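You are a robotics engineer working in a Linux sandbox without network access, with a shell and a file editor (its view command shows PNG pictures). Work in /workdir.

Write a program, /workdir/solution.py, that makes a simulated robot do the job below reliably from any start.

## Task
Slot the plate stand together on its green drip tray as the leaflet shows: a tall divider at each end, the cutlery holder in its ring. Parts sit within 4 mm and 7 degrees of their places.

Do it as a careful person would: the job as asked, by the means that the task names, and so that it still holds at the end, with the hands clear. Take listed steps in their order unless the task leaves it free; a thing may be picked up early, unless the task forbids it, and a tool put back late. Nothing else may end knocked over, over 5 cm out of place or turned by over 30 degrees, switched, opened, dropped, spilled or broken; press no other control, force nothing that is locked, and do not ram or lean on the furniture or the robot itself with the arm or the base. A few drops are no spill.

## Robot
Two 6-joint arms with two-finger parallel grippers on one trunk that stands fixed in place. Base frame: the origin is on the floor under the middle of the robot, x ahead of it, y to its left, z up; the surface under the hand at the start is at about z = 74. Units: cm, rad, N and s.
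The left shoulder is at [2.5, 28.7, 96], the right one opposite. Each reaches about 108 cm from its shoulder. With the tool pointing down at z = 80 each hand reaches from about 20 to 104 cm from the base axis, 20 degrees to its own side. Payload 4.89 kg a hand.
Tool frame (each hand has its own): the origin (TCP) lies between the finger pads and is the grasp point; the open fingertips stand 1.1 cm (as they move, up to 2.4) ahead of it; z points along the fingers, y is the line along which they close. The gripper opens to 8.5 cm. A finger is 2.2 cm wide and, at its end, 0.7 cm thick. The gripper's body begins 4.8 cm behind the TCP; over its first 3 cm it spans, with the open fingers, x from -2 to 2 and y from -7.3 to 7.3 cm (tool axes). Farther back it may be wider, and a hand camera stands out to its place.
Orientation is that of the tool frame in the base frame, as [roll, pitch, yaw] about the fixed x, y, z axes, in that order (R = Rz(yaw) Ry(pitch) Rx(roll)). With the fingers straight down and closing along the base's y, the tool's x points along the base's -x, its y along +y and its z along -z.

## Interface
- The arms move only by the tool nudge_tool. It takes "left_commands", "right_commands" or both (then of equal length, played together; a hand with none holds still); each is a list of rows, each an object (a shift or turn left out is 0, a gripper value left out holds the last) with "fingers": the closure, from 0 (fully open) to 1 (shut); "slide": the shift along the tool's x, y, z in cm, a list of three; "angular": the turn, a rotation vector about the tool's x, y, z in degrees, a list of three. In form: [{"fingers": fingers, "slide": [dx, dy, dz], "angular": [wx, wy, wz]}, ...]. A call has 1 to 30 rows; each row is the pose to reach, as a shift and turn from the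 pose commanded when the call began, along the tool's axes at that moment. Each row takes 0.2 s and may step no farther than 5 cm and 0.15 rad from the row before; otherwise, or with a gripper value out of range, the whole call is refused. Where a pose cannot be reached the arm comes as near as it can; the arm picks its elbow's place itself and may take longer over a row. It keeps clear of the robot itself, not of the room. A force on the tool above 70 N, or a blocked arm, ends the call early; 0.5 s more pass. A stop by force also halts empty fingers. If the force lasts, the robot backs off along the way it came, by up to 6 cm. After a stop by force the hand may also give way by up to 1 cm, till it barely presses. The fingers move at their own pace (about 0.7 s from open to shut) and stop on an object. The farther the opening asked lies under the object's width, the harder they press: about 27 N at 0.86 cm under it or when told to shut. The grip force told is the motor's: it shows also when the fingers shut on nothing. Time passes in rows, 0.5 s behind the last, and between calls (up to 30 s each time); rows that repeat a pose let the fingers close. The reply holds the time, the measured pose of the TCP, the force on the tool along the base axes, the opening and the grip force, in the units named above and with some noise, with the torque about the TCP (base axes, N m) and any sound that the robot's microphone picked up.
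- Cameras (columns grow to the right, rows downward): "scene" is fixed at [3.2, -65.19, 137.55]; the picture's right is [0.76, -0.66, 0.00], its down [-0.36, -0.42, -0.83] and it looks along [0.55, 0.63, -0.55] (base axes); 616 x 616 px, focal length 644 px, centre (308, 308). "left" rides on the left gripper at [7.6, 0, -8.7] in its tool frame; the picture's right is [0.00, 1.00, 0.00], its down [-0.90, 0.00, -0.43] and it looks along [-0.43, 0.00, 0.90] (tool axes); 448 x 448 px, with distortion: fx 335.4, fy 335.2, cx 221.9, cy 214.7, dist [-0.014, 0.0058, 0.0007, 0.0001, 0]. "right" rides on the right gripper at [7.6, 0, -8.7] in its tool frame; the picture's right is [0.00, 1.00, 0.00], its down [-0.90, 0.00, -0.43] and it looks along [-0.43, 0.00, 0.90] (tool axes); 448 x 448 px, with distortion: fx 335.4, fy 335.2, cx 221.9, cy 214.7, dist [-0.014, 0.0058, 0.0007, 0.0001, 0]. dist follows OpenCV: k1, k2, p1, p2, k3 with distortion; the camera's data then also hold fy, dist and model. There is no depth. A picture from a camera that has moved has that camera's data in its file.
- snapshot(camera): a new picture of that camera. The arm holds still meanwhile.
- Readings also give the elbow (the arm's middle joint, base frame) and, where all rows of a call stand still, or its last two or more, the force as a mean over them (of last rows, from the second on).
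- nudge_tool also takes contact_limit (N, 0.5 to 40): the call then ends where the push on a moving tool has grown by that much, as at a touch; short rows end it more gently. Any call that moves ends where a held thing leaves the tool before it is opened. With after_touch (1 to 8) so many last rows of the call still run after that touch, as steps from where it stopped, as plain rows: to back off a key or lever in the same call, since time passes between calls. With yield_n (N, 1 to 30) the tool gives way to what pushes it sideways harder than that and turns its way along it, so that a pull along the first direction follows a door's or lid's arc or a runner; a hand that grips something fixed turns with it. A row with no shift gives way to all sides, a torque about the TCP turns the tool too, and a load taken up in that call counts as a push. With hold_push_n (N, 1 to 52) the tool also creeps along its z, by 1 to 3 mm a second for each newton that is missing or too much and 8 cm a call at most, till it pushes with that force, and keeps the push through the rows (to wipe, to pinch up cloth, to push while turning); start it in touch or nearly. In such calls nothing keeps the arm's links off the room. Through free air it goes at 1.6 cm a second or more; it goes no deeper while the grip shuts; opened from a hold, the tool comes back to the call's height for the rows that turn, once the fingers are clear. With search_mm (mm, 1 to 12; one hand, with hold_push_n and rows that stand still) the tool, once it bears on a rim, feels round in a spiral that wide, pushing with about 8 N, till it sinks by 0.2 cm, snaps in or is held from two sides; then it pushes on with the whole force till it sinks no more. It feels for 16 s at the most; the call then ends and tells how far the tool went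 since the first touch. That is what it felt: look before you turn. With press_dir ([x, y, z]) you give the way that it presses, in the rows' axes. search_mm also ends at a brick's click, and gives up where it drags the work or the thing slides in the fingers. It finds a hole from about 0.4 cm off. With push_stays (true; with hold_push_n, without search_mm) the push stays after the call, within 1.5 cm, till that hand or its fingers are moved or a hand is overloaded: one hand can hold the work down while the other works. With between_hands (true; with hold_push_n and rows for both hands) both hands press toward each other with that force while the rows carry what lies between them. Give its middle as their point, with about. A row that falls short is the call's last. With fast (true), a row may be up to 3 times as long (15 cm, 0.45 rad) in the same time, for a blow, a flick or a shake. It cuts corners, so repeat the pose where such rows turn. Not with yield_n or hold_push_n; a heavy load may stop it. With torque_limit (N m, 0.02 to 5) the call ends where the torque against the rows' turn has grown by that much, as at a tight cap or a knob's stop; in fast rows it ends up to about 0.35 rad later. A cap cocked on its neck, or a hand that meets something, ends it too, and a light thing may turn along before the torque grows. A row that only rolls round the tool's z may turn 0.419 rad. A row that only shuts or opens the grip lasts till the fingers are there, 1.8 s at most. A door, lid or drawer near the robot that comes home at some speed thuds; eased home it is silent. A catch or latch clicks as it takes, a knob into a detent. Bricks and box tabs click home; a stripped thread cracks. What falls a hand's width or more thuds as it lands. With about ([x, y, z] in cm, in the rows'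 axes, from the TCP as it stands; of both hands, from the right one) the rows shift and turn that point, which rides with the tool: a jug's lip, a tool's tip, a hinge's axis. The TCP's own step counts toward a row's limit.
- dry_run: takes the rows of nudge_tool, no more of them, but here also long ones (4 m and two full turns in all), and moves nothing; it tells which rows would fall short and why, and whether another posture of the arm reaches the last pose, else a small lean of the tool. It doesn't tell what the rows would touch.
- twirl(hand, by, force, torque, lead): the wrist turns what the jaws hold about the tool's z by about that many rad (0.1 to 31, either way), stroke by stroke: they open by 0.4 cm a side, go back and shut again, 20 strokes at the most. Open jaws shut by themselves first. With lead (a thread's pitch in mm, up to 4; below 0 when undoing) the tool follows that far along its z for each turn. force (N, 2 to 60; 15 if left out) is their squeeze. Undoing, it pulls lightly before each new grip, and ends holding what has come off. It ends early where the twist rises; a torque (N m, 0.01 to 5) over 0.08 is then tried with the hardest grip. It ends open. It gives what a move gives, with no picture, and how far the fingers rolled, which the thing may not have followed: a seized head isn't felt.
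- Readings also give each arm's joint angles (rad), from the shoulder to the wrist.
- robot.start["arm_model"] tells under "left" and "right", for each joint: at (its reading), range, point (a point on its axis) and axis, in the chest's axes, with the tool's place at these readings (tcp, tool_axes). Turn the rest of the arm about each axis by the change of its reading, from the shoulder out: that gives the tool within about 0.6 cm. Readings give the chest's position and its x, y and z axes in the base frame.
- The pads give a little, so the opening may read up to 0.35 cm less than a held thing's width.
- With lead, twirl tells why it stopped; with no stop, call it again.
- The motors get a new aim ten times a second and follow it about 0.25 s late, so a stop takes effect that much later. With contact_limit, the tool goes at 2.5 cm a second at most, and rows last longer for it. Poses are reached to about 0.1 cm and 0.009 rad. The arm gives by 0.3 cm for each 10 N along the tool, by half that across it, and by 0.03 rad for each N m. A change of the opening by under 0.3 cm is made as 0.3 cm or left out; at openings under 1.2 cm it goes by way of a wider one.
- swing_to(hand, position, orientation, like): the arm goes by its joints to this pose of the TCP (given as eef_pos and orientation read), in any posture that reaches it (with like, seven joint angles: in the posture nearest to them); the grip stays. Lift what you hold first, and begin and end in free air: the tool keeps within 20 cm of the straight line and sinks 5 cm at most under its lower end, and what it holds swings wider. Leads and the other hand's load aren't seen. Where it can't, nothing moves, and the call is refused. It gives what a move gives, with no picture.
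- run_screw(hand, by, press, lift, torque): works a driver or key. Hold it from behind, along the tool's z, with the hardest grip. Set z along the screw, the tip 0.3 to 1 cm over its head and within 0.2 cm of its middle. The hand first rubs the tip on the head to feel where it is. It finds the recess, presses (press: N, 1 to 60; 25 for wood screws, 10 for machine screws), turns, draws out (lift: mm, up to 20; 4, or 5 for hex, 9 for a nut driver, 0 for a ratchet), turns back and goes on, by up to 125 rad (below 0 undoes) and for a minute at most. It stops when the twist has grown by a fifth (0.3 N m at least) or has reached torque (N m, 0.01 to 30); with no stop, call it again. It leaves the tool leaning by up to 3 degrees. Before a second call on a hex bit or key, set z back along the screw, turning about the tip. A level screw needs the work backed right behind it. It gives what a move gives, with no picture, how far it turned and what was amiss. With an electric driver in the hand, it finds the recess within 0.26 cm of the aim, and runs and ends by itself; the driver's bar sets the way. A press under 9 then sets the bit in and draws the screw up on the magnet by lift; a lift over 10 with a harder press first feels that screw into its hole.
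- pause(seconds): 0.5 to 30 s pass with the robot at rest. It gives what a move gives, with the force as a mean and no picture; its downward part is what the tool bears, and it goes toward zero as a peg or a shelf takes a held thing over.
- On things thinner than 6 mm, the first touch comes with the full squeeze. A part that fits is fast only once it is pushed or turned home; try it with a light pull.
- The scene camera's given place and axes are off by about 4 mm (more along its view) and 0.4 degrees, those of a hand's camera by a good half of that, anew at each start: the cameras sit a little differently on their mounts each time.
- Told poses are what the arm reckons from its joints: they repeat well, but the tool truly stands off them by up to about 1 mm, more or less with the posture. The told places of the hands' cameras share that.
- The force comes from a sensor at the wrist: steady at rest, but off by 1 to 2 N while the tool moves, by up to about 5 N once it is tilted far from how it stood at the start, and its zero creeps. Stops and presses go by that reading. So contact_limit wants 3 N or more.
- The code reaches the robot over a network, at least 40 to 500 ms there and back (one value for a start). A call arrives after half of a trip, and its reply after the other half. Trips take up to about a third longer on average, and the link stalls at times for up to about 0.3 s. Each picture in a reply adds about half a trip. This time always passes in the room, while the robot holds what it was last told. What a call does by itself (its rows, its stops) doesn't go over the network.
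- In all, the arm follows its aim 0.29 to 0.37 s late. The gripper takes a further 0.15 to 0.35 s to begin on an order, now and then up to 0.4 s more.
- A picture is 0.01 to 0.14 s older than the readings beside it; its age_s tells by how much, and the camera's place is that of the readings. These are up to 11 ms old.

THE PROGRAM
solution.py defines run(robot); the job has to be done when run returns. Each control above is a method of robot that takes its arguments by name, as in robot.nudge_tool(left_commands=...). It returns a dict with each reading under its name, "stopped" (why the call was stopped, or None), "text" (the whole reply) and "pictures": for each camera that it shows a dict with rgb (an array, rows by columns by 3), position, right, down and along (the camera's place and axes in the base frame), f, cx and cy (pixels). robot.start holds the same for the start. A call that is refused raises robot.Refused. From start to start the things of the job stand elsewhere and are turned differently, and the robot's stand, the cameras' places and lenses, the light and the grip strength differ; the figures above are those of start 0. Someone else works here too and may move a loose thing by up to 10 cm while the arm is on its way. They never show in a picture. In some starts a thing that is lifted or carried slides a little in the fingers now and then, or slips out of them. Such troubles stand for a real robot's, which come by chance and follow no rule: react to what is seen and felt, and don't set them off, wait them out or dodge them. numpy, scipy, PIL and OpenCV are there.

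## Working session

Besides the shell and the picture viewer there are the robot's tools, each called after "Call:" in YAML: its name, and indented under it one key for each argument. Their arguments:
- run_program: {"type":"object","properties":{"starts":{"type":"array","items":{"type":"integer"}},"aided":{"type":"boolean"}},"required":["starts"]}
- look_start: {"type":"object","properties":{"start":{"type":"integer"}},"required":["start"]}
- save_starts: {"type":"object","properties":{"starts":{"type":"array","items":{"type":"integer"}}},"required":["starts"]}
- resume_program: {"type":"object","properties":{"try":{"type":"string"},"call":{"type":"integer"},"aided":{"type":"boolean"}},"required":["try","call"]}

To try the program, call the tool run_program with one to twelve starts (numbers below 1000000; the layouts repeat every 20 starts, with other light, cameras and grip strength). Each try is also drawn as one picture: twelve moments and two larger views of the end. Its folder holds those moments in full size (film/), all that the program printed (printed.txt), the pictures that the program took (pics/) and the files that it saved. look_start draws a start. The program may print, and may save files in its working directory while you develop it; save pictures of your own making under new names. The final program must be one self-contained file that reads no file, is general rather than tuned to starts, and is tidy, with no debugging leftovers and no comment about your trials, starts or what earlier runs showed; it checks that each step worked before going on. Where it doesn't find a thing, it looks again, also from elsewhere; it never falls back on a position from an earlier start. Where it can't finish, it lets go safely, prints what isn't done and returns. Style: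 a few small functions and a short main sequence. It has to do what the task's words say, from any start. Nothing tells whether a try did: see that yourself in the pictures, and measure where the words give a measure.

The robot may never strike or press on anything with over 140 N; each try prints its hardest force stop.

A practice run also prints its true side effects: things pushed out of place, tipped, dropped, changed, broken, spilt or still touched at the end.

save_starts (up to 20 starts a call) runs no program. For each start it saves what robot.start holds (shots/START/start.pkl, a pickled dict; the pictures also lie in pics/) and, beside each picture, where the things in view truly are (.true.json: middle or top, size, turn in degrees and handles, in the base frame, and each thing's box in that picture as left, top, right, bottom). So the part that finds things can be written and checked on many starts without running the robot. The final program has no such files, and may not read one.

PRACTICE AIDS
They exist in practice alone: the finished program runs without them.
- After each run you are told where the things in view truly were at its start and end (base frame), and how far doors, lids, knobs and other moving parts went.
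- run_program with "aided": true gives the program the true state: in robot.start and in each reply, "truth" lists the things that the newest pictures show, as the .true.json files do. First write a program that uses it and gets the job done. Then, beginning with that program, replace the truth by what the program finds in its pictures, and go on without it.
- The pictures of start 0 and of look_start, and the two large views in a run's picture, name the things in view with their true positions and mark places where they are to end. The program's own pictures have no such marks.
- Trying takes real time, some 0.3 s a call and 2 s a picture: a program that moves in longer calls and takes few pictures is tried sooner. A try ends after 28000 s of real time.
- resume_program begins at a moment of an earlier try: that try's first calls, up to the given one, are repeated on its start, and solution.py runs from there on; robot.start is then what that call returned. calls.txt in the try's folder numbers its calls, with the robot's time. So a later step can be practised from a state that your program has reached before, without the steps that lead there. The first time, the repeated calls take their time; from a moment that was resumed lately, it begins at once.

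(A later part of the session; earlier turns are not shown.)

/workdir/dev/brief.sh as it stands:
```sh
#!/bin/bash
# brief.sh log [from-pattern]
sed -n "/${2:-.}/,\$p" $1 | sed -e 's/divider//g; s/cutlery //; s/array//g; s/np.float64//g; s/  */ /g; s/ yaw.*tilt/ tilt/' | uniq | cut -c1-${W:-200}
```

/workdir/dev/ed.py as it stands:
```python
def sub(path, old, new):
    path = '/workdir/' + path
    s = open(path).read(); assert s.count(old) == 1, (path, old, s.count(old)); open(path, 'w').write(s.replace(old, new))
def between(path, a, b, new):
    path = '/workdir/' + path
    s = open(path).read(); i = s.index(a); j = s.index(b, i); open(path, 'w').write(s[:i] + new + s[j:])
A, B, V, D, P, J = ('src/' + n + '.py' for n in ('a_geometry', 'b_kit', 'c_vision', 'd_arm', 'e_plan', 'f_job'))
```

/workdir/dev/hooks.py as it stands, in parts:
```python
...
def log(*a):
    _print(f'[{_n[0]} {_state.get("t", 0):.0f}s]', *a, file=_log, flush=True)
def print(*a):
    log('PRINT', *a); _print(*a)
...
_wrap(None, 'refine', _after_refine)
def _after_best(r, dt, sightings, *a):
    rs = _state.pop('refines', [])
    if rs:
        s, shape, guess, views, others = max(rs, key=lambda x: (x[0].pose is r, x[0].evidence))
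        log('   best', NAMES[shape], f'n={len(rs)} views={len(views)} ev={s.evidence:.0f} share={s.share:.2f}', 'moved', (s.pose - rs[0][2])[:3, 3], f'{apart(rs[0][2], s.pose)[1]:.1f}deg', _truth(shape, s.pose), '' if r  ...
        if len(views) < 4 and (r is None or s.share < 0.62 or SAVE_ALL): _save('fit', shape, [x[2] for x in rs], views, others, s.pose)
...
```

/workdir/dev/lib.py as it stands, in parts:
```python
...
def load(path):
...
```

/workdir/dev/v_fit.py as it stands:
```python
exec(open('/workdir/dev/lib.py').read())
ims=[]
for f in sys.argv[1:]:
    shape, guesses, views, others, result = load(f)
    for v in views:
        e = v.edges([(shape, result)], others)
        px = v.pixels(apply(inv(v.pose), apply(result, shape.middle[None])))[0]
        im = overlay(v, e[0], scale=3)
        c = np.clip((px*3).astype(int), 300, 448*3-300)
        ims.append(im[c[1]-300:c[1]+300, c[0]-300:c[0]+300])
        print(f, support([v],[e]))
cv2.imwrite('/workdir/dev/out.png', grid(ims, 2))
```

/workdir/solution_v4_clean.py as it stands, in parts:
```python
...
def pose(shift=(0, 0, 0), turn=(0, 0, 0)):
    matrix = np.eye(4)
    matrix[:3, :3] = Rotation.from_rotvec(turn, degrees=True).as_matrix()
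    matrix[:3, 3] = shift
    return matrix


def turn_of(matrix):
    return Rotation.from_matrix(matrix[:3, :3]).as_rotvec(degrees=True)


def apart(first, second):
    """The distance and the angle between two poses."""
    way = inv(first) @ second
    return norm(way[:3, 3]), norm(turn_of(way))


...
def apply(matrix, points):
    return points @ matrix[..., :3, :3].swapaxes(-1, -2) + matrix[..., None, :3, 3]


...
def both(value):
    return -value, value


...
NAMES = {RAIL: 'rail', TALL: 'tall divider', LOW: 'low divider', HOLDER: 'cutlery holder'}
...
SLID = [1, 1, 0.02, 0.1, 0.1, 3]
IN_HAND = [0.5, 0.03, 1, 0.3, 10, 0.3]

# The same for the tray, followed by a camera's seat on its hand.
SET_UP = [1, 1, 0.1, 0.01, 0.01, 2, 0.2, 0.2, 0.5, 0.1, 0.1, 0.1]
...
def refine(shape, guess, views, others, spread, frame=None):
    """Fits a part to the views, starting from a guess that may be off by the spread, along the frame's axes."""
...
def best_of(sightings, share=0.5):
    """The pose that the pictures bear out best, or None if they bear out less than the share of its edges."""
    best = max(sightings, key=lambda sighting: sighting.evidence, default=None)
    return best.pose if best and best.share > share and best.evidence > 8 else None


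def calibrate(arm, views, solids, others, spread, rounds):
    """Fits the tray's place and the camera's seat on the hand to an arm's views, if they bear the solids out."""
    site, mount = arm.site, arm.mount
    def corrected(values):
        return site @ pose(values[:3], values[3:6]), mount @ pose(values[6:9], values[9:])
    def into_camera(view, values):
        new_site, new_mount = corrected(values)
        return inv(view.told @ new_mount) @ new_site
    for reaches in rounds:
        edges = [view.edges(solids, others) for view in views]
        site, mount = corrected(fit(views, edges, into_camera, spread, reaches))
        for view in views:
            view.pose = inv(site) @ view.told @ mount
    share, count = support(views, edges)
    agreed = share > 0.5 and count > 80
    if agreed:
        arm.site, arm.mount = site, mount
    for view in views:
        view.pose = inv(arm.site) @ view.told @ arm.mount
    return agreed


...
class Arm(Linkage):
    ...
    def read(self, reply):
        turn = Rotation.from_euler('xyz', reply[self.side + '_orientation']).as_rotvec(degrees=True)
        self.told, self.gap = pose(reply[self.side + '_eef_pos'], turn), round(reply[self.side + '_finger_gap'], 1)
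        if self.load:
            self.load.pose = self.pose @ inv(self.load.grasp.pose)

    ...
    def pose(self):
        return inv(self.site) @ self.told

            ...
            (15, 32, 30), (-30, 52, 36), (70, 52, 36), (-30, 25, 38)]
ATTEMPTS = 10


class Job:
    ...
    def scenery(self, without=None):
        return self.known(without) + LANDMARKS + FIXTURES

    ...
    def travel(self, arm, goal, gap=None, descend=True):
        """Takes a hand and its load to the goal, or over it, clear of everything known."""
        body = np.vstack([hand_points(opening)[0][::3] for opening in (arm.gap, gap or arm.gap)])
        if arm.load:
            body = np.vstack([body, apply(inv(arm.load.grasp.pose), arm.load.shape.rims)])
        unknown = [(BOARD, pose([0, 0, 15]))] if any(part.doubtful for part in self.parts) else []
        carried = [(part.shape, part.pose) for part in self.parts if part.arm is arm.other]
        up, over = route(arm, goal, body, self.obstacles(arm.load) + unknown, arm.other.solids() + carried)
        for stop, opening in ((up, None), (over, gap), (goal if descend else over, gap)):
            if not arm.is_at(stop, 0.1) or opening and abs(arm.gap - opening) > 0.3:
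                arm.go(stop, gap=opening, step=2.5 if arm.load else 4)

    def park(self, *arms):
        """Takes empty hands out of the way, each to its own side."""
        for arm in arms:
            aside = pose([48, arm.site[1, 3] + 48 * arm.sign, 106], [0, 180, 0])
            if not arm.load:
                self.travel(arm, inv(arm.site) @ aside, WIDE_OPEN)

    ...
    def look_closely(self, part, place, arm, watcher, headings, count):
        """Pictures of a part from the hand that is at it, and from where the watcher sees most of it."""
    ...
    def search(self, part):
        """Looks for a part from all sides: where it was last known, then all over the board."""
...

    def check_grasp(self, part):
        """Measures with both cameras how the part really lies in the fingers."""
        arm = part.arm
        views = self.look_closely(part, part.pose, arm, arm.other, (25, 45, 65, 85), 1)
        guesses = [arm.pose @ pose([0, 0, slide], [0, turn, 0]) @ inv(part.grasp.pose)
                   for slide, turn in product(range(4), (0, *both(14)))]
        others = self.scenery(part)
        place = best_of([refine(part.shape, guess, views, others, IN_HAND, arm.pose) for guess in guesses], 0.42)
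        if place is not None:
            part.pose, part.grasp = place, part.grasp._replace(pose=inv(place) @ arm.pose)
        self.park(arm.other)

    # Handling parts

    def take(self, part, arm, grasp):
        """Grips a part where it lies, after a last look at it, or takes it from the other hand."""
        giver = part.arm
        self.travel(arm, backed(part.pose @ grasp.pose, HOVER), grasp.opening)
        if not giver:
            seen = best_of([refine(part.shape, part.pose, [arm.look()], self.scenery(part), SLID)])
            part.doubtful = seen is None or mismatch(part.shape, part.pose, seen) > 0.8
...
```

View /workdir/dev/out.png

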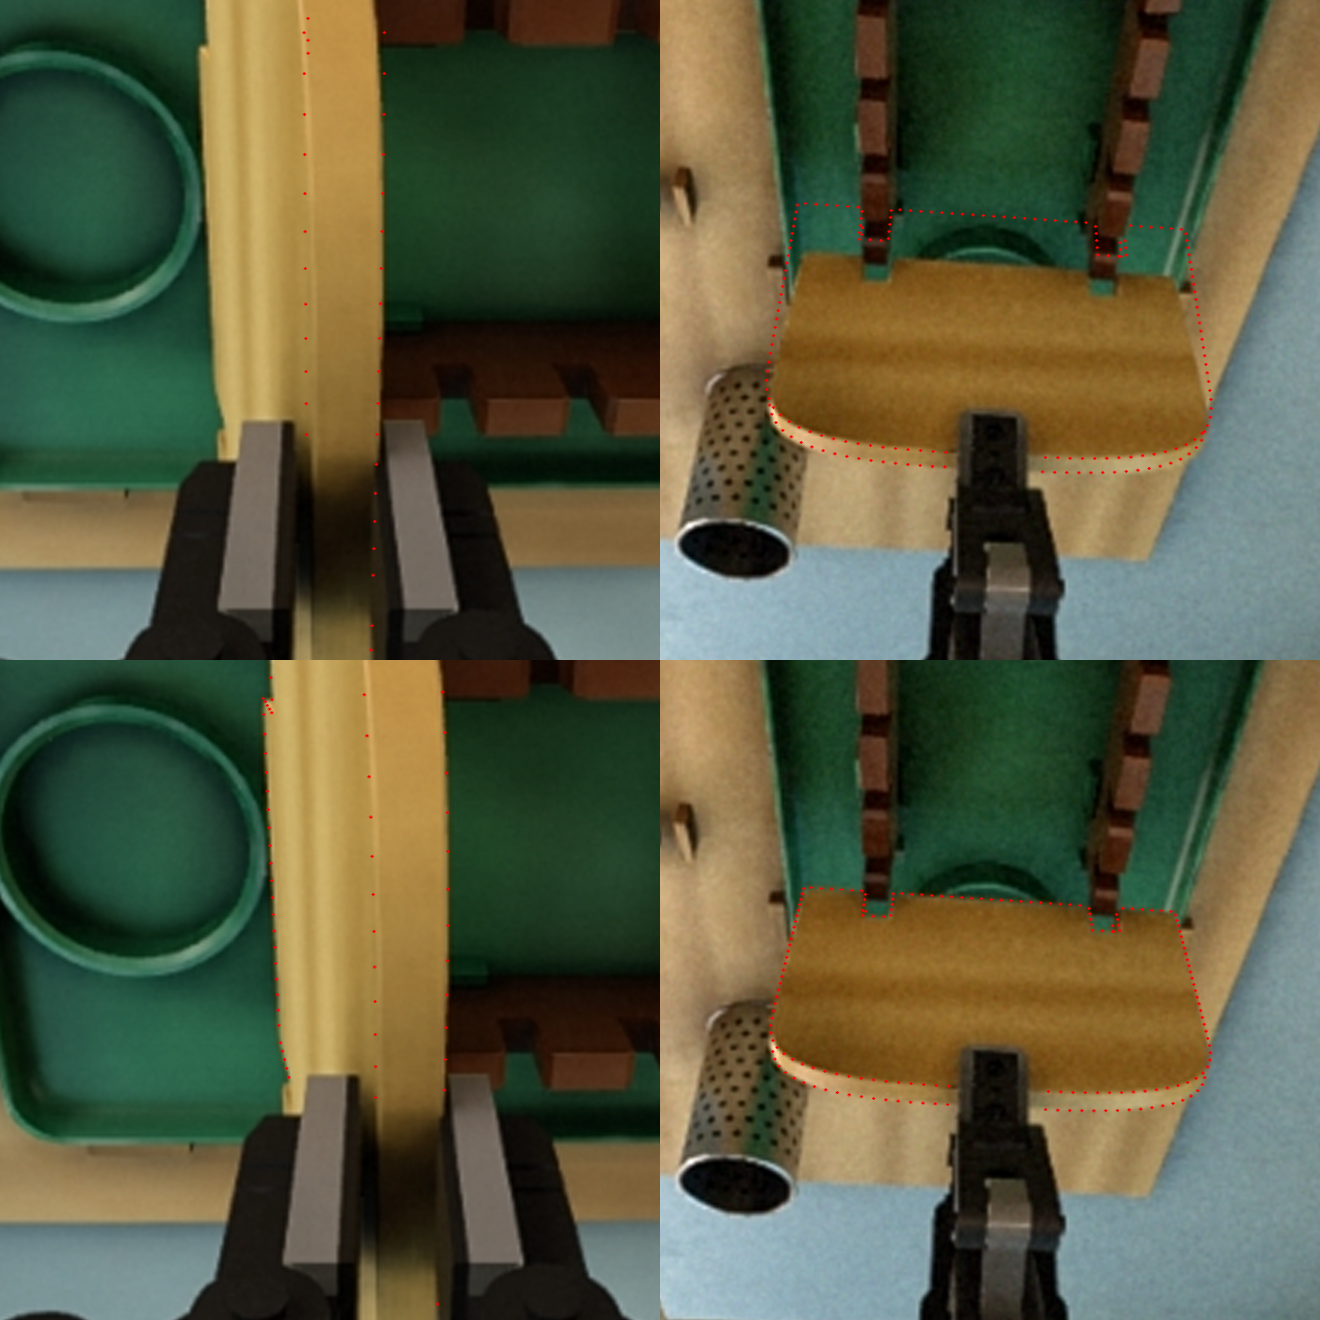

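```bash
cd /workdir; cat > /tmp/t.py <<'EOF'
import re, glob, numpy as np, collections
rows = collections.defaultdict(list)
for f in sorted(glob.glob('/workdir/runs/01[57]_*/log.txt') + glob.glob('/workdir/runs/022_*/log.txt')):
    for l in open(f):
        m = re.search(r'best (.*) n=12 views=([123]) ev=(\S+) share=(\S+) moved \[(.*?)\] (\S+)deg', l)
        if m:
            mv = np.array(m[5].split(), float)
            rows[m[1]].append((float(m[3]), float(m[4])))
            if np.linalg.norm(mv) > 0.6 or float(m[4]) < 0.55: print(f.split('/')[-2], l.split(']')[0], m[1], m[2], m[3], m[4], mv, m[6], 'REJ' * ('REJ' in l))
for k, v in rows.items():
    v = np.array(v); print(k, len(v), 'ev', np.percentile(v[:, 0], [0, 5, 50]), 'share', np.percentile(v[:, 1], [0, 5, 25, 50, 100]))
EOF
python /tmp/t.py; grep -H SLIP runs/0{07,08,09,10,11,12,13,14,15,16,17,22}_*/log.txt | cut -c1-120
```

```text
015_start7 [439 756s low divider 3 126 0.54 [-0.2  -1.74 -2.84] 3.0 REJ
015_start9 [835 911s tall divider 3 151 0.56 [-8.21  1.03  3.36] 92.4 REJ
015_start9 [869 967s tall divider 3 154 0.56 [0.15 5.18 9.65] 179.1 REJ
022_start57 [70 138s rail 2 94 0.72 [ 0.3  -0.13 -2.68] 0.6 
022_start57 [124 253s tall divider 2 28 0.44 [ 0.1  -0.04 -3.38] 0.5 
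022_start60 [227 472s low divider 2 78 0.77 [-0.07 -0.02 -0.95] 0.2 
low divider 74 ev [47.  54.3 71.5] share [0.54   0.623  0.6925 0.73   0.82  ]
tall divider 29 ev [28.  70.4 94. ] share [0.44 0.56 0.77 0.82 0.88]
rail 24 ev [72.   74.15 90.  ] share [0.69   0.7015 0.75   0.78   0.84  ]
cutlery holder 12 ev [39. 39. 50.] share [0.62   0.6255 0.67   0.7    0.74  ]
runs/017_start51/log.txt:[272 530s] SLIP at [-32.74  -1.88   4.08] [69. 69. 69.] since lift 2.5
runs/022_start52/log.txt:[186 444s] SLIP at [-3.5  -0.3  15.16] [69. 69. 69.] since lift 7.6
runs/022_start60/log.txt:[105 206s] SLIP at [-5.48  0.53  7.13] [69. 69. 70.] since lift 7.0
runs/022_start63/log.txt:[286 568s] SLIP at [-35.98  -1.89   3.12] [69. 69. 70.] since lift 1.9grep: runs/007_*/log.txt: No such file or directory
grep: runs/008_*/log.txt: No such file or directory
grep: runs/009_*/log.txt: No such file or directory
grep: runs/010_*/log.txt: No such file or directory
grep: runs/013_*/log.txt: No such file or directory
```

```bash
cd /workdir; grep -h "best" runs/017_start4[0-9]/log.txt runs/017_start5*/log.txt | grep -v "n=1 \|n=2 " | sed 's/  */ /g' | awk '{print $3,$4,$5,$6,$7}' | sed 's/ev=.*//' | sort | uniq -c; cat > /tmp/t.py <<'EOF'
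import re, glob, numpy as np, collections
for f in sorted(glob.glob('/workdir/runs/01[4-7]_*/log.txt') + glob.glob('/workdir/runs/022_*/log.txt')):
    for l in open(f):
        m = re.search(r'best (.*) n=(\d+) views=(2) ev=(\S+) share=(\S+) moved \[(.*?)\] (\S+)deg', l)
        if m and int(m[2]) > 2:
            mv = np.array(m[6].split(), float)
            if np.linalg.norm(mv) > 0.6 or float(m[5]) < 0.6: print(f.split('/')[-2], l.split(']')[0], m[1], m[2], m[4], m[5], mv, m[7], 'REJ' * ('REJ' in l))
EOF
python /tmp/t.py;  W=170 dev/brief.sh runs/022_start60/log.txt "=====.*tall.*14.1" | head -24; W=170 dev/brief.sh runs/022_start52/log.txt "=====.*low.*0.9" | head -24
```

```text
     13 best cutlery holder n=12 views=6
     12 best cutlery holder n=9 views=2
      1 best low divider n=13 views=6
     72 best low divider n=9 views=2
     24 best rail n=9 views=2 
     25 best tall divider n=9 views=2
014_start11 [148 268s tall divider 6 83 0.77 [ 0.04 -0.14 -1.23] 0.4 
014_start11 [365 686s cutlery holder 6 38 0.59 [-0.15 -0.05 -0.05] 0.5 
015_start10 [96 149s rail 6 -3 0.29 [ 0.83  0.01 -1.17] 14.9 REJ
015_start10 [108 171s rail 6 -5 0.28 [ 0.79 -0.   -1.11] 14.5 REJ
015_start10 [119 201s rail 6 -0 0.30 [ 0.15  0.05 -1.4 ] 1.4 REJ
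015_start10 [133 235s rail 6 25 0.40 [ 0.18  0.1  -1.55] 0.9 REJ
015_start10 [147 256s rail 6 58 0.52 [ 0.03  0.07 -2.02] 1.2 
015_start10 [403 659s low divider 6 46 0.58 [-0.07 -0.13  0.07] 0.4 
015_start10 [464 759s cutlery holder 6 6 0.34 [ 0.11  0.   -0.96] 0.4 REJ
015_start10 [475 774s cutlery holder 6 4 0.33 [ 0.14  0.03 -0.86] 0.8 REJ
015_start10 [487 790s cutlery holder 6 9 0.36 [ 0.06  0.02 -0.77] 0.2 REJ
015_start10 [499 807s cutlery holder 6 5 0.33 [-0.    0.02 -0.79] 0.9 REJ
015_start10 [510 822s cutlery holder 6 10 0.37 [ 0.02 -0.   -0.71] 1.0 REJ
015_start10 [520 836s cutlery holder 6 6 0.35 [0.02 0.03 0.13] 0.2 REJ
015_start10 [532 853s cutlery holder 6 9 0.36 [ 0.13  0.   -1.12] 1.2 REJ
015_start10 [543 868s cutlery holder 6 5 0.33 [-1.35  0.81 -1.14] 13.4 REJ
015_start10 [556 903s cutlery holder 6 35 0.52 [ 0.12 -0.08 -1.68] 2.0 
015_start12 [59 76s rail 6 140 0.83 [-0.32  0.11 -0.78] 0.5 
015_start16 [97 140s rail 6 132 0.81 [ 0.08 -0.05 -1.71] 0.7 
015_start17 [1522 848s low divider 6 88 0.79 [ 0.01  0.1  -0.75] 0.5 
017_start41 [218 437s low divider 9 80 0.78 [ 0.03 -0.06 -1.16] 0.3 
017_start41 [304 610s low divider 9 79 0.75 [-0.01 -0.17 -0.71] 0.6 
017_start42 [286 572s low divider 9 38 0.53 [-0.01 -0.13  0.04] 0.5 
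017_start42 [316 627s low divider 9 53 0.59 [-0.05 -0.22  0.06] 0.3 
017_start42 [346 679s cutlery holder 9 24 0.50 [ 0.03  0.15 -0.34] 1.0 REJ
017_start46 [321 673s cutlery holder 9 35 0.59 [-0.32  0.02  0.21] 1.6 
017_start48 [337 725s cutlery holder 9 23 0.49 [ 0.05  0.09 -0.35] 1.0 REJ
017_start51 [132 251s tall divider 9 84 0.76 [ 0.2   0.14 -2.2 ] 1.2 
017_start51 [163 319s low divider 9 82 0.77 [ 0.05  0.08 -1.93] 0.6 
022_start57 [70 138s rail 12 94 0.72 [ 0.3  -0.13 -2.68] 0.6 
022_start57 [124 253s tall divider 12 28 0.44 [ 0.1  -0.04 -3.38] 0.5 
022_start60 [227 472s low divider 12 78 0.77 [-0.07 -0.02 -0.95] 0.2 
022_start61 [278 574s low divider 12 47 0.59 [-0.1   0.03 -0.05] 0.3 
[93 178s] ===== tall [-14.1 0. 1.2]
[96 188s] take tall right w 0.8 tip [ 0. 6.9 -0. ] z [-0. -0. -1.] posture [-1. 0. 0. 1.] cost 0.30
[98 191s] best tall n=1 views=1 ev=43 share=0.94 moved [-0.2 0.13 0. ] 0.2deg 
[105 206s] note {'stopped': 'left tool'}
[105 206s] SLIP at [-5.48 0.53 7.13] [69. 69. 70.] since lift 7.0
[105 206s] PRINT the tall slipped out of the right hand; trying again
[118 228s] best tall n=12 views=6 ev=561 share=0.82 moved [-0.04 -0.34 -0.58] 179.3deg 
[118 228s] detect tall 6 views [6.1 1.3 5.23] [ 0. 1. 98.] 4.0s
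[119 236s] take tall right w 7.9 tip [ 0. 0.45 -0.2 ] z [-0.01 -0.01 -1. ] posture [15. 0. 0. 83.] cost 5.95
[121 242s] best tall n=1 views=1 ev=86 share=0.85 moved [-0.02 -0.01 0.04] 0.1deg 
[126 253s] plan tall left w 0.8 tip [ 0. 6.9 -0. ] z [ 0.91 0. -0.42] posture [ -4. -9. -65. 10.] cost 2.34 0.1s
[130 260s] best tall n=12 views=2 ev=71 share=0.68 moved [-0.01 -0.1 -0.02] 0.3deg 
[131 264s] plan tall left w 0.8 tip [-0. 6.9 -0. ] z [ 0.91 0.01 -0.42] posture [ -4. -10. -64. 11.] cost 2.34 0.1s
[131 264s] take tall left w 0.8 tip [-0. 6.9 -0. ] z [ 0.91 0.01 -0.42] posture [ -4. -10. -64. 11.] cost 0.30
[134 273s] withdraw right part at [-1.63 -5.74 24.47] gap 7.9
[141 289s] best tall n=12 views=2 ev=85 share=0.78 moved [-0.09 -0.04 -0.06] 1.0deg 
[145 300s] note {'stopped': 'touch'}
[145 300s] withdraw left part at [-14.12 0.02 1.35] gap 0.8
[154 320s] best tall n=2 views=3 ev=194 share=0.80 moved [-0.04 -0.01 -0.01] 0.2deg 
[154 320s] ===== tall [6.9 0. 1.2]
[156 328s] take tall right w 0.8 tip [-0. 6.9 -0. ] z [-0. -0. -1.] posture [-5. 0. 0. 5.] cost 0.30
[159 332s] best tall n=1 views=1 ev=74 share=0.93 moved [-0.06 0.31 0. ] 0.2deg 
[170 353s] best tall n=12 views=2 ev=91 share=0.80 moved [-0.05 -0.06 -0.36] 0.6deg 
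[175 365s] note {'stopped': 'touch'}
[173 410s] ===== low [0.9 0. 1.2]
[176 420s] take low right w 0.8 tip [ 0. 3.9 -0. ] z [ 0. -0. -1.] posture [ 34. 0. 0. -34.] cost 0.20
[179 427s] best low n=1 views=1 ev=71 share=0.94 moved [-0.01 -0.21 0. ] 0.2deg 
[186 444s] note {'stopped': 'left tool', 'heard': 'thud'}
[186 444s] SLIP at [-3.5 -0.3 15.16] [69. 69. 69.] since lift 7.6
[186 444s] PRINT the low slipped out of the right hand; trying again
[198 468s] best low n=14 views=6 ev=479 share=0.80 moved [-1.67 0.57 4.04] 169.8deg 
[198 468s] detect low 6 views [-3.77 0.57 5.24] [ 142. -110. -0.] 4.7s
[199 477s] take low right w 7.9 tip [0. 0.45 0.2 ] z [-0.01 -0. -1. ] posture [19. 0. 0. 85.] cost 5.65
[201 485s] best low n=1 views=1 ev=83 share=0.83 moved [-0.03 -0.01 0.01] 0.1deg 
[205 497s] plan low left w 0.8 tip [0. 3.9 0. ] z [ 0.91 0. -0.42] posture [ -5. -10. -65. 11.] cost 2.74 0.3s
[211 507s] best low n=12 views=2 ev=82 share=0.80 moved [-0.19 -0.01 0.04] 0.2deg 
[213 513s] plan low left w 0.8 tip [0. 3.9 0. ] z [ 0.91 -0. -0.42] posture [ -5. -9. -64. 10.] cost 2.74 0.3s
[213 513s] take low left w 0.8 tip [0. 3.9 0. ] z [ 0.91 -0. -0.42] posture [ -5. -9. -64. 10.] cost 0.20
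[219 527s] withdraw right part at [-8.77 -5.89 25.4 ] gap 7.9
[229 549s] best low n=12 views=2 ev=78 share=0.79 moved [-0.09 -0.09 -0.2 ] 0.1deg 
[234 562s] withdraw left part at [0.89 0.02 2.22] gap 0.8
[242 576s] best low n=2 views=3 ev=216 share=0.89 moved [ 0.06 0.04 -0.02] 0.4deg 
[242 576s] ===== low [-2.1 0. 1.2]
[244 582s] take low left w 0.8 tip [0. 3.9 0. ] z [-0. -0. -1.] posture [-13. 0. 0. 14.] cost 0.20
[246 585s] best low n=1 views=1 ev=43 share=0.96 moved [-0.1 -0.02 0. ] 0.2deg 
[255 606s] best low n=12 views=2 ev=74 share=0.76 moved [-0.11 -0.13 -0.05] 0.4deg 
[260 621s] withdraw left part at [-2.13 -0.04 1.28] gap 0.8
[269 637s] best low n=2 views=3 ev=191 share=0.89 moved [-0. -0.04 -0.04] 0.3deg 
```

```bash
cd /workdir; cat > /tmp/e.py <<'EOF'
exec(open('/workdir/dev/ed.py').read())
sub(V, "IN_HAND = [0.5, 0.03, 1, 0.3, 10, 0.3]\n", "IN_HAND = [0.5, 0.03, 1, 0.3, 10, 0.3]\nTIPPED = [0.5, 0.1, 1, 10, 10, 1]\n")
sub(V, "def calibrate(", '''def in_fingers(shape, expected, tool, views, others):
    """Sightings of a held part that may have slid or turned between the pads or, less likely, tipped off them."""
    for slide, turn in product(range(4), (0, *both(14))):
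        guess = tool @ pose([0, 0, slide], [0, turn, 0]) @ inv(tool) @ expected
        for spread, trust in ((IN_HAND, 1), (TIPPED, 0.7)):
            sighting = refine(shape, guess, views, others, spread, tool)
            yield sighting._replace(evidence=trust * sighting.evidence)


def calibrate(''')
between(J, "    def check_grasp(self, part):", "    # Handling parts", '''    def check_grasp(self, part):
        """Measures with both cameras how the part really lies in the fingers; takes more views if one is unclear."""
        arm = part.arm
        for count, share in ((1, 0.55), (3, 0.42)):
            views = self.look_closely(part, part.pose, arm, arm.other, (25, 45, 65, 85), count)
            place = best_of(in_fingers(part.shape, part.pose, arm.pose, views, self.scenery(part)), share)
            if place is not None:
                part.pose, part.grasp = place, part.grasp._replace(pose=inv(place) @ arm.pose)
                break
        self.park(arm.other)

''')
sub(J, '''            body = np.vstack([body, apply(inv(arm.load.grasp.pose), arm.load.shape.rims)])
''', '''            rims = apply(arm.load.pose, arm.load.shape.rims)
            body = np.vstack([body, apply(inv(arm.pose), np.vstack([rims, rims - [0, 0, SAG]]))])
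''')
sub(J, "ATTEMPTS = 10\n", "SAG = 2.4  # extra room under a carried part, in case it slides down in the fingers\nATTEMPTS = 10\n")
EOF
python /tmp/e.py; cat > /tmp/t.py <<'EOF'
exec(open('/workdir/dev/lib.py').read())
import time
for f in sorted(glob.glob('/workdir/runs/01[79]_*/fit_*.pkl') + glob.glob('/workdir/runs/02*/fit_*.pkl')):
    shape, guesses, views, others, result = load(f)
    if len(guesses) < 9: continue
    tool = views[0].tools[0][0]
    t = time.process_time()
    ss = list(in_fingers(shape, guesses[0], tool, views, others))
    out = []
    for k in (0, 1):
        b = max(ss[k::2], key=lambda s: s.evidence)
        d = inv(tool) @ b.pose @ inv(guesses[0]) @ tool
        out.append(f'{b.evidence:.0f} {b.share:.2f} {d[:3, 3]} {turn_of(d).round(1)}')
    print(f[-22:], NAMES[shape][:6], ' | '.join(out), f'{time.process_time() - t:.1f}s')
EOF
python /tmp/t.py
```

```text
7_start42/fit_0286.pkl low di 37 0.53 [ 0.11  0.04 -0.06] [ 0.3  0.  -0.4] | 26 0.53 [ 0.1   0.05 -0.05] [ 0.2  0.1 -0.5] 0.8s
7_start42/fit_0316.pkl low di 53 0.59 [ 0.24  0.07 -0.09] [ 0.1 -0.2 -0.1] | 41 0.59 [ 0.26  0.07 -0.16] [ 0.9 -0.3 -0.1] 0.8s
7_start42/fit_0346.pkl cutler 24 0.50 [-0.21  0.09  0.34] [-0.3  1.   0. ] | 21 0.58 [-0.01  0.18  0.05] [-0.1  0.1 -0.1] 0.8s
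7_start43/fit_0334.pkl cutler 39 0.61 [-0.05  0.07 -0.03] [ 0.1 -0.4  0. ] | 30 0.64 [-0.04  0.09 -0.02] [ 0.4 -0.5  0.1] 0.8s
7_start46/fit_0321.pkl cutler 35 0.59 [-0.12  0.07 -0.21] [-0.6 -1.5 -0. ] | 25 0.60 [-0.11  0.07 -0.22] [-0.7 -1.6 -0.2] 0.8s
7_start47/fit_0357.pkl cutler 34 0.60 [ 0.04 -0.03 -0.02] [0.3 0.2 0. ] | 23 0.59 [ 0.   -0.    0.08] [ 0.6  0.3 -0. ] 0.8s
7_start48/fit_0337.pkl cutler 22 0.49 [-0.2   0.03  0.35] [-0.2  1.   0. ] | 17 0.51 [-0.05  0.1   0.13] [0.1 0.2 0.3] 0.8s
7_start49/fit_0303.pkl low di 52 0.62 [ 0.11  0.04 -0.07] [-0.1  0.1  0. ] | 36 0.62 [ 0.1   0.05 -0.06] [-0.5  0.2 -0.1] 0.8s
7_start50/fit_0315.pkl cutler 37 0.60 [-0.12  0.06  0.3 ] [-0.3  0.7  0. ] | 26 0.61 [-0.09  0.07  0.26] [-0.7  0.7  0. ] 0.8s
9_start22/fit_0453.pkl cutler 28 0.46 [-0.21 -0.03  3.58] [  0.4 -13.9   0. ] | 16 0.43 [-0.2  -0.03  3.59] [  0.7 -13.6  -0.5] 0.8s
9_start22/fit_0467.pkl cutler 60 0.60 [-0.18 -0.02 -0.05] [-0.7 11.5 -0.1] | 44 0.62 [-0.17 -0.06 -0.05] [-1.1 11.6 -0.7] 0.8s
9_start29/fit_0415.pkl cutler 2 0.31 [0.14 0.05 2.79] [-0.6 -0.1  0. ] | 0 0.31 [-0.06 -0.03  0.38] [-1.3  1.4  0.2] 0.8s
9_start30/fit_0366.pkl low di 51 0.62 [0.1  0.12 0.08] [-0.2  0.5  0.1] | 36 0.62 [0.09 0.13 0.1 ] [-0.4  0.6 -0.1] 0.8s
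2_start57/fit_0124.pkl tall d 27 0.43 [ 0.07 -0.04  3.38] [ 0.4 -0.2 -0.1] | 75 0.79 [ 0.02 -0.44  3.33] [12.  -0.2  0.1] 0.9s
2_start60/fit_0318.pkl low di 50 0.61 [-0.05  0.09 -0.05] [-0.2 -0.1  0. ] | 36 0.62 [-0.08  0.12 -0.02] [-0.4  0.2 -0.2] 0.8s
2_start61/fit_0278.pkl low di 47 0.59 [0.   0.09 0.05] [-0.1 -0.3  0.1] | 33 0.59 [-0.01  0.1   0.07] [-0.3 -0.2 -0. ] 0.8s
2_start63/fit_0266.pkl low di 49 0.60 [ 0.16  0.1  -0.04] [-0.1 -0.2  0. ] | 35 0.61 [ 0.13  0.11 -0.02] [-0.6 -0.1 -0.1] 0.8s
```

```bash
cd /workdir; W=170 dev/brief.sh runs/019_start22/log.txt "=====.*holder" | head -24;  W=170 dev/brief.sh runs/019_start29/log.txt "=====.*holder" | head -24; python dev/v_fit.py runs/019_start22/fit_0453.pkl runs/019_start29/fit_0415.pkl
```

```text
[435 929s] ===== holder [13.3 0. 0.4]
[437 936s] take holder right w 5.8 tip [0. 0. 4.55] z [-0. 0. -1.] posture [-12. -0. 0. -5.] cost 0.40
[440 941s] best holder n=1 views=1 ev=53 share=0.74 moved [-0.16 0.1 -0.02] 0.7deg ERR [ 0.01 -0.1 -0.19] tilt 0 
[444 950s] drop plan True 18.0
[447 957s] DROP holder [13.35 0.09 5.03] [ -0. -0. -60.]
[453 966s] best holder n=12 views=2 ev=25 share=0.44 moved [ 1.62 0.85 -3.37] 14.3deg ERR [ 0.99 -0.57 -0.22] tilt 11 
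[455 973s] short right [0.52 0.26] posture [ -2. 0. -0. -59.] span [65.13]
[459 981s] note {'stopped': 'touch'}
[460 998s] FEEL {'the right tool went since the first touch': '[-0.34, -0.29, -0.22]'}
[461 1000s] short right [0.57 1.05] posture [ -3. 14. 3. -12.] span [71.36]
[461 1000s] PRINT the holder did not enter its seat; trying again
[467 1007s] best holder n=12 views=2 ev=60 share=0.60 moved [-0.58 -1.73 0.3 ] 11.6deg ERR [-0.09 -0.12 -0.24] tilt 13 
[474 1022s] withdraw right part at [13.27 -0.09 0.43] gap 5.7
[483 1036s] best holder n=2 views=3 ev=164 share=0.84 moved [-0. -0.09 -0.06] 0.9deg ERR [-0. -0.18 -0.23] tilt 0 
[484 1039s] PRINT The plate stand is complete.
[484 1039s] cpu 67.380326242
[399 857s] ===== holder [13.3 0. 0.4]
[401 866s] take holder right w 5.8 tip [-0. 0. 4.55] z [ 0. -0. -1.] posture [-9. 0. -0. -1.] cost 0.40
[403 869s] best holder n=1 views=1 ev=54 share=0.75 moved [-0.12 -0.02 -0.02] 0.4deg ERR [-0.11 0.04 -0.09] tilt 0 
[407 878s] drop plan True 20.2
[410 885s] DROP holder [13.27 -0.01 4.99] [-0. -0. 60.]
[415 893s] best holder n=12 views=2 ev=2 share=0.32 moved [ 0.06 -0.17 -2.81] 0.6deg ERR [-0.15 -0.18 1.73] tilt 0 REJECTED
[419 902s] short right [0.54 0.34] posture [ 3. 0. 0. 57.] span [50.23]
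[421 905s] note {'stopped': 'touch'}
[421 905s] withdraw right part at [13.34 -0.1 1.2 ] gap 5.7
[431 923s] best holder n=2 views=3 ev=136 share=0.75 moved [-0.03 -0.24 -0.03] 6.7deg ERR [-0.17 0.03 -0.11] tilt 0 
[433 930s] PRINT The plate stand is complete.
[433 930s] cpu 52.882351904
runs/019_start22/fit_0453.pkl (np.float64(0.3815941424516987), np.float64(106.53215803373038))
runs/019_start22/fit_0453.pkl (np.float64(0.5320771940129175), np.float64(70.57199973246777))
runs/019_start29/fit_0415.pkl (np.float64(0.30736901658113674), np.float64(110.1011969267633))
runs/019_start29/fit_0415.pkl (np.float64(0.33716299940189787), np.float64(39.653009765769696))
```

View /workdir/dev/out.png

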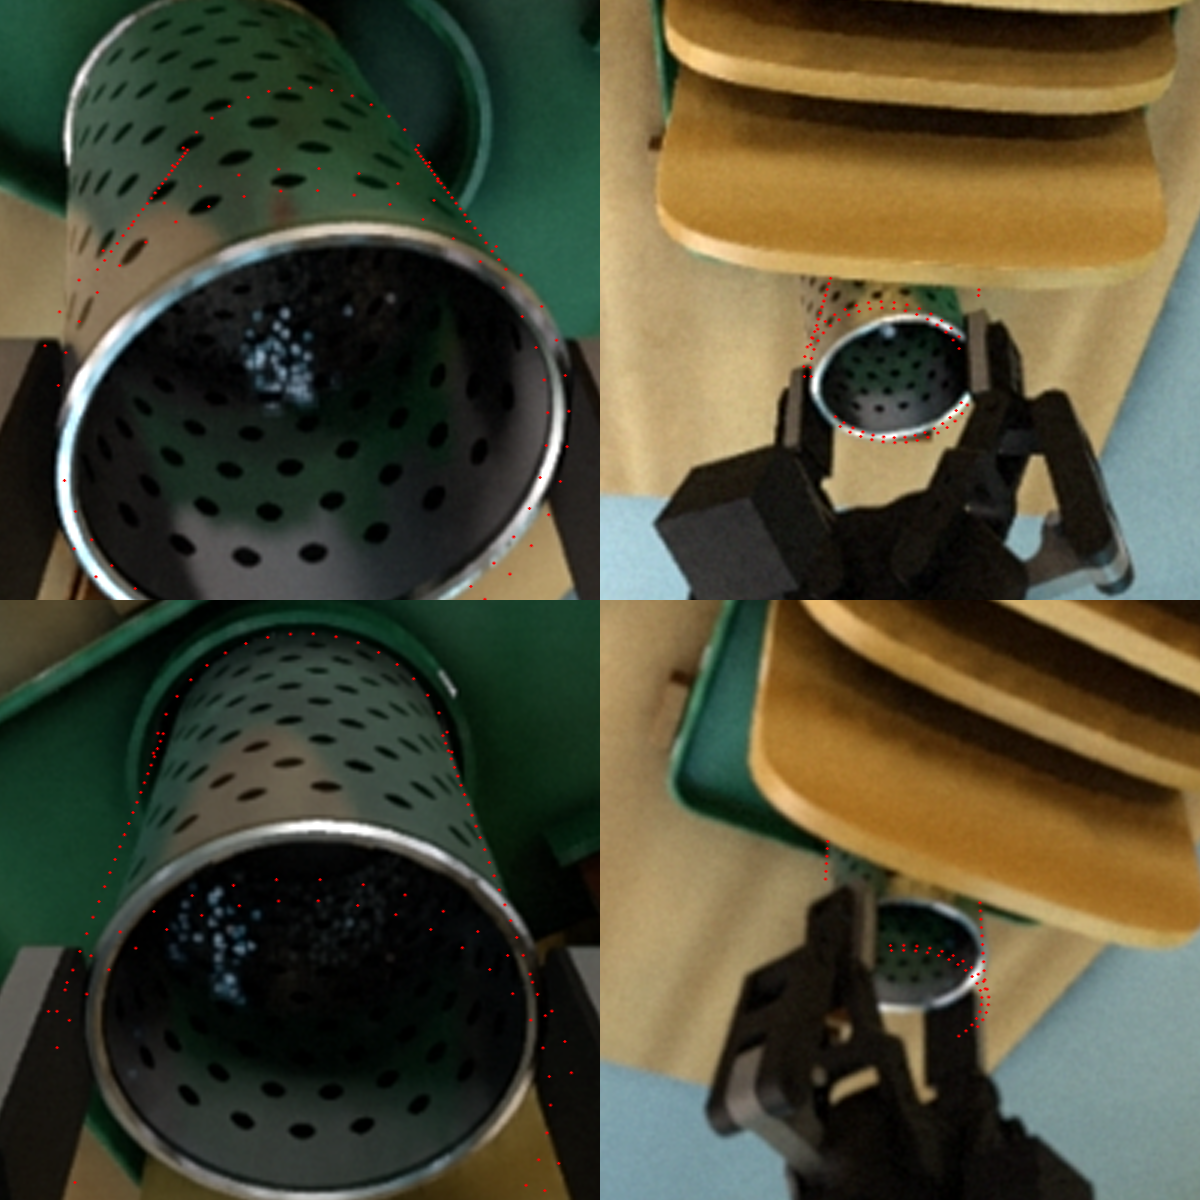

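```bash
cd /workdir; sed -i 's/for slide, turn in product(range(4), (0, \*both(14))):/for slide, turn in product(range(5), (0, *both(14))):/' src/c_vision.py; grep -n "range(5)" src/c_vision.py
python - <<'EOF'
exec(open('/workdir/dev/ed.py').read())
sub('dev/hooks.py', "def _after_best(r, dt, sightings, *a):", "def _after_best(r, dt, sightings, *a):")
sub('dev/hooks.py', "f'{apart(rs[0][2], s.pose)[1]:.1f}deg',", "f'{apart(rs[0][2], s.pose)[1]:.1f}deg',")
EOF
dev/build.sh hooks; awk 'length > 120 {print FILENAME":"FNR": "length}' src/*.py
```

```text
148:    for slide, turn in product(range(5), (0, *both(14))):
1339 solution.py
```

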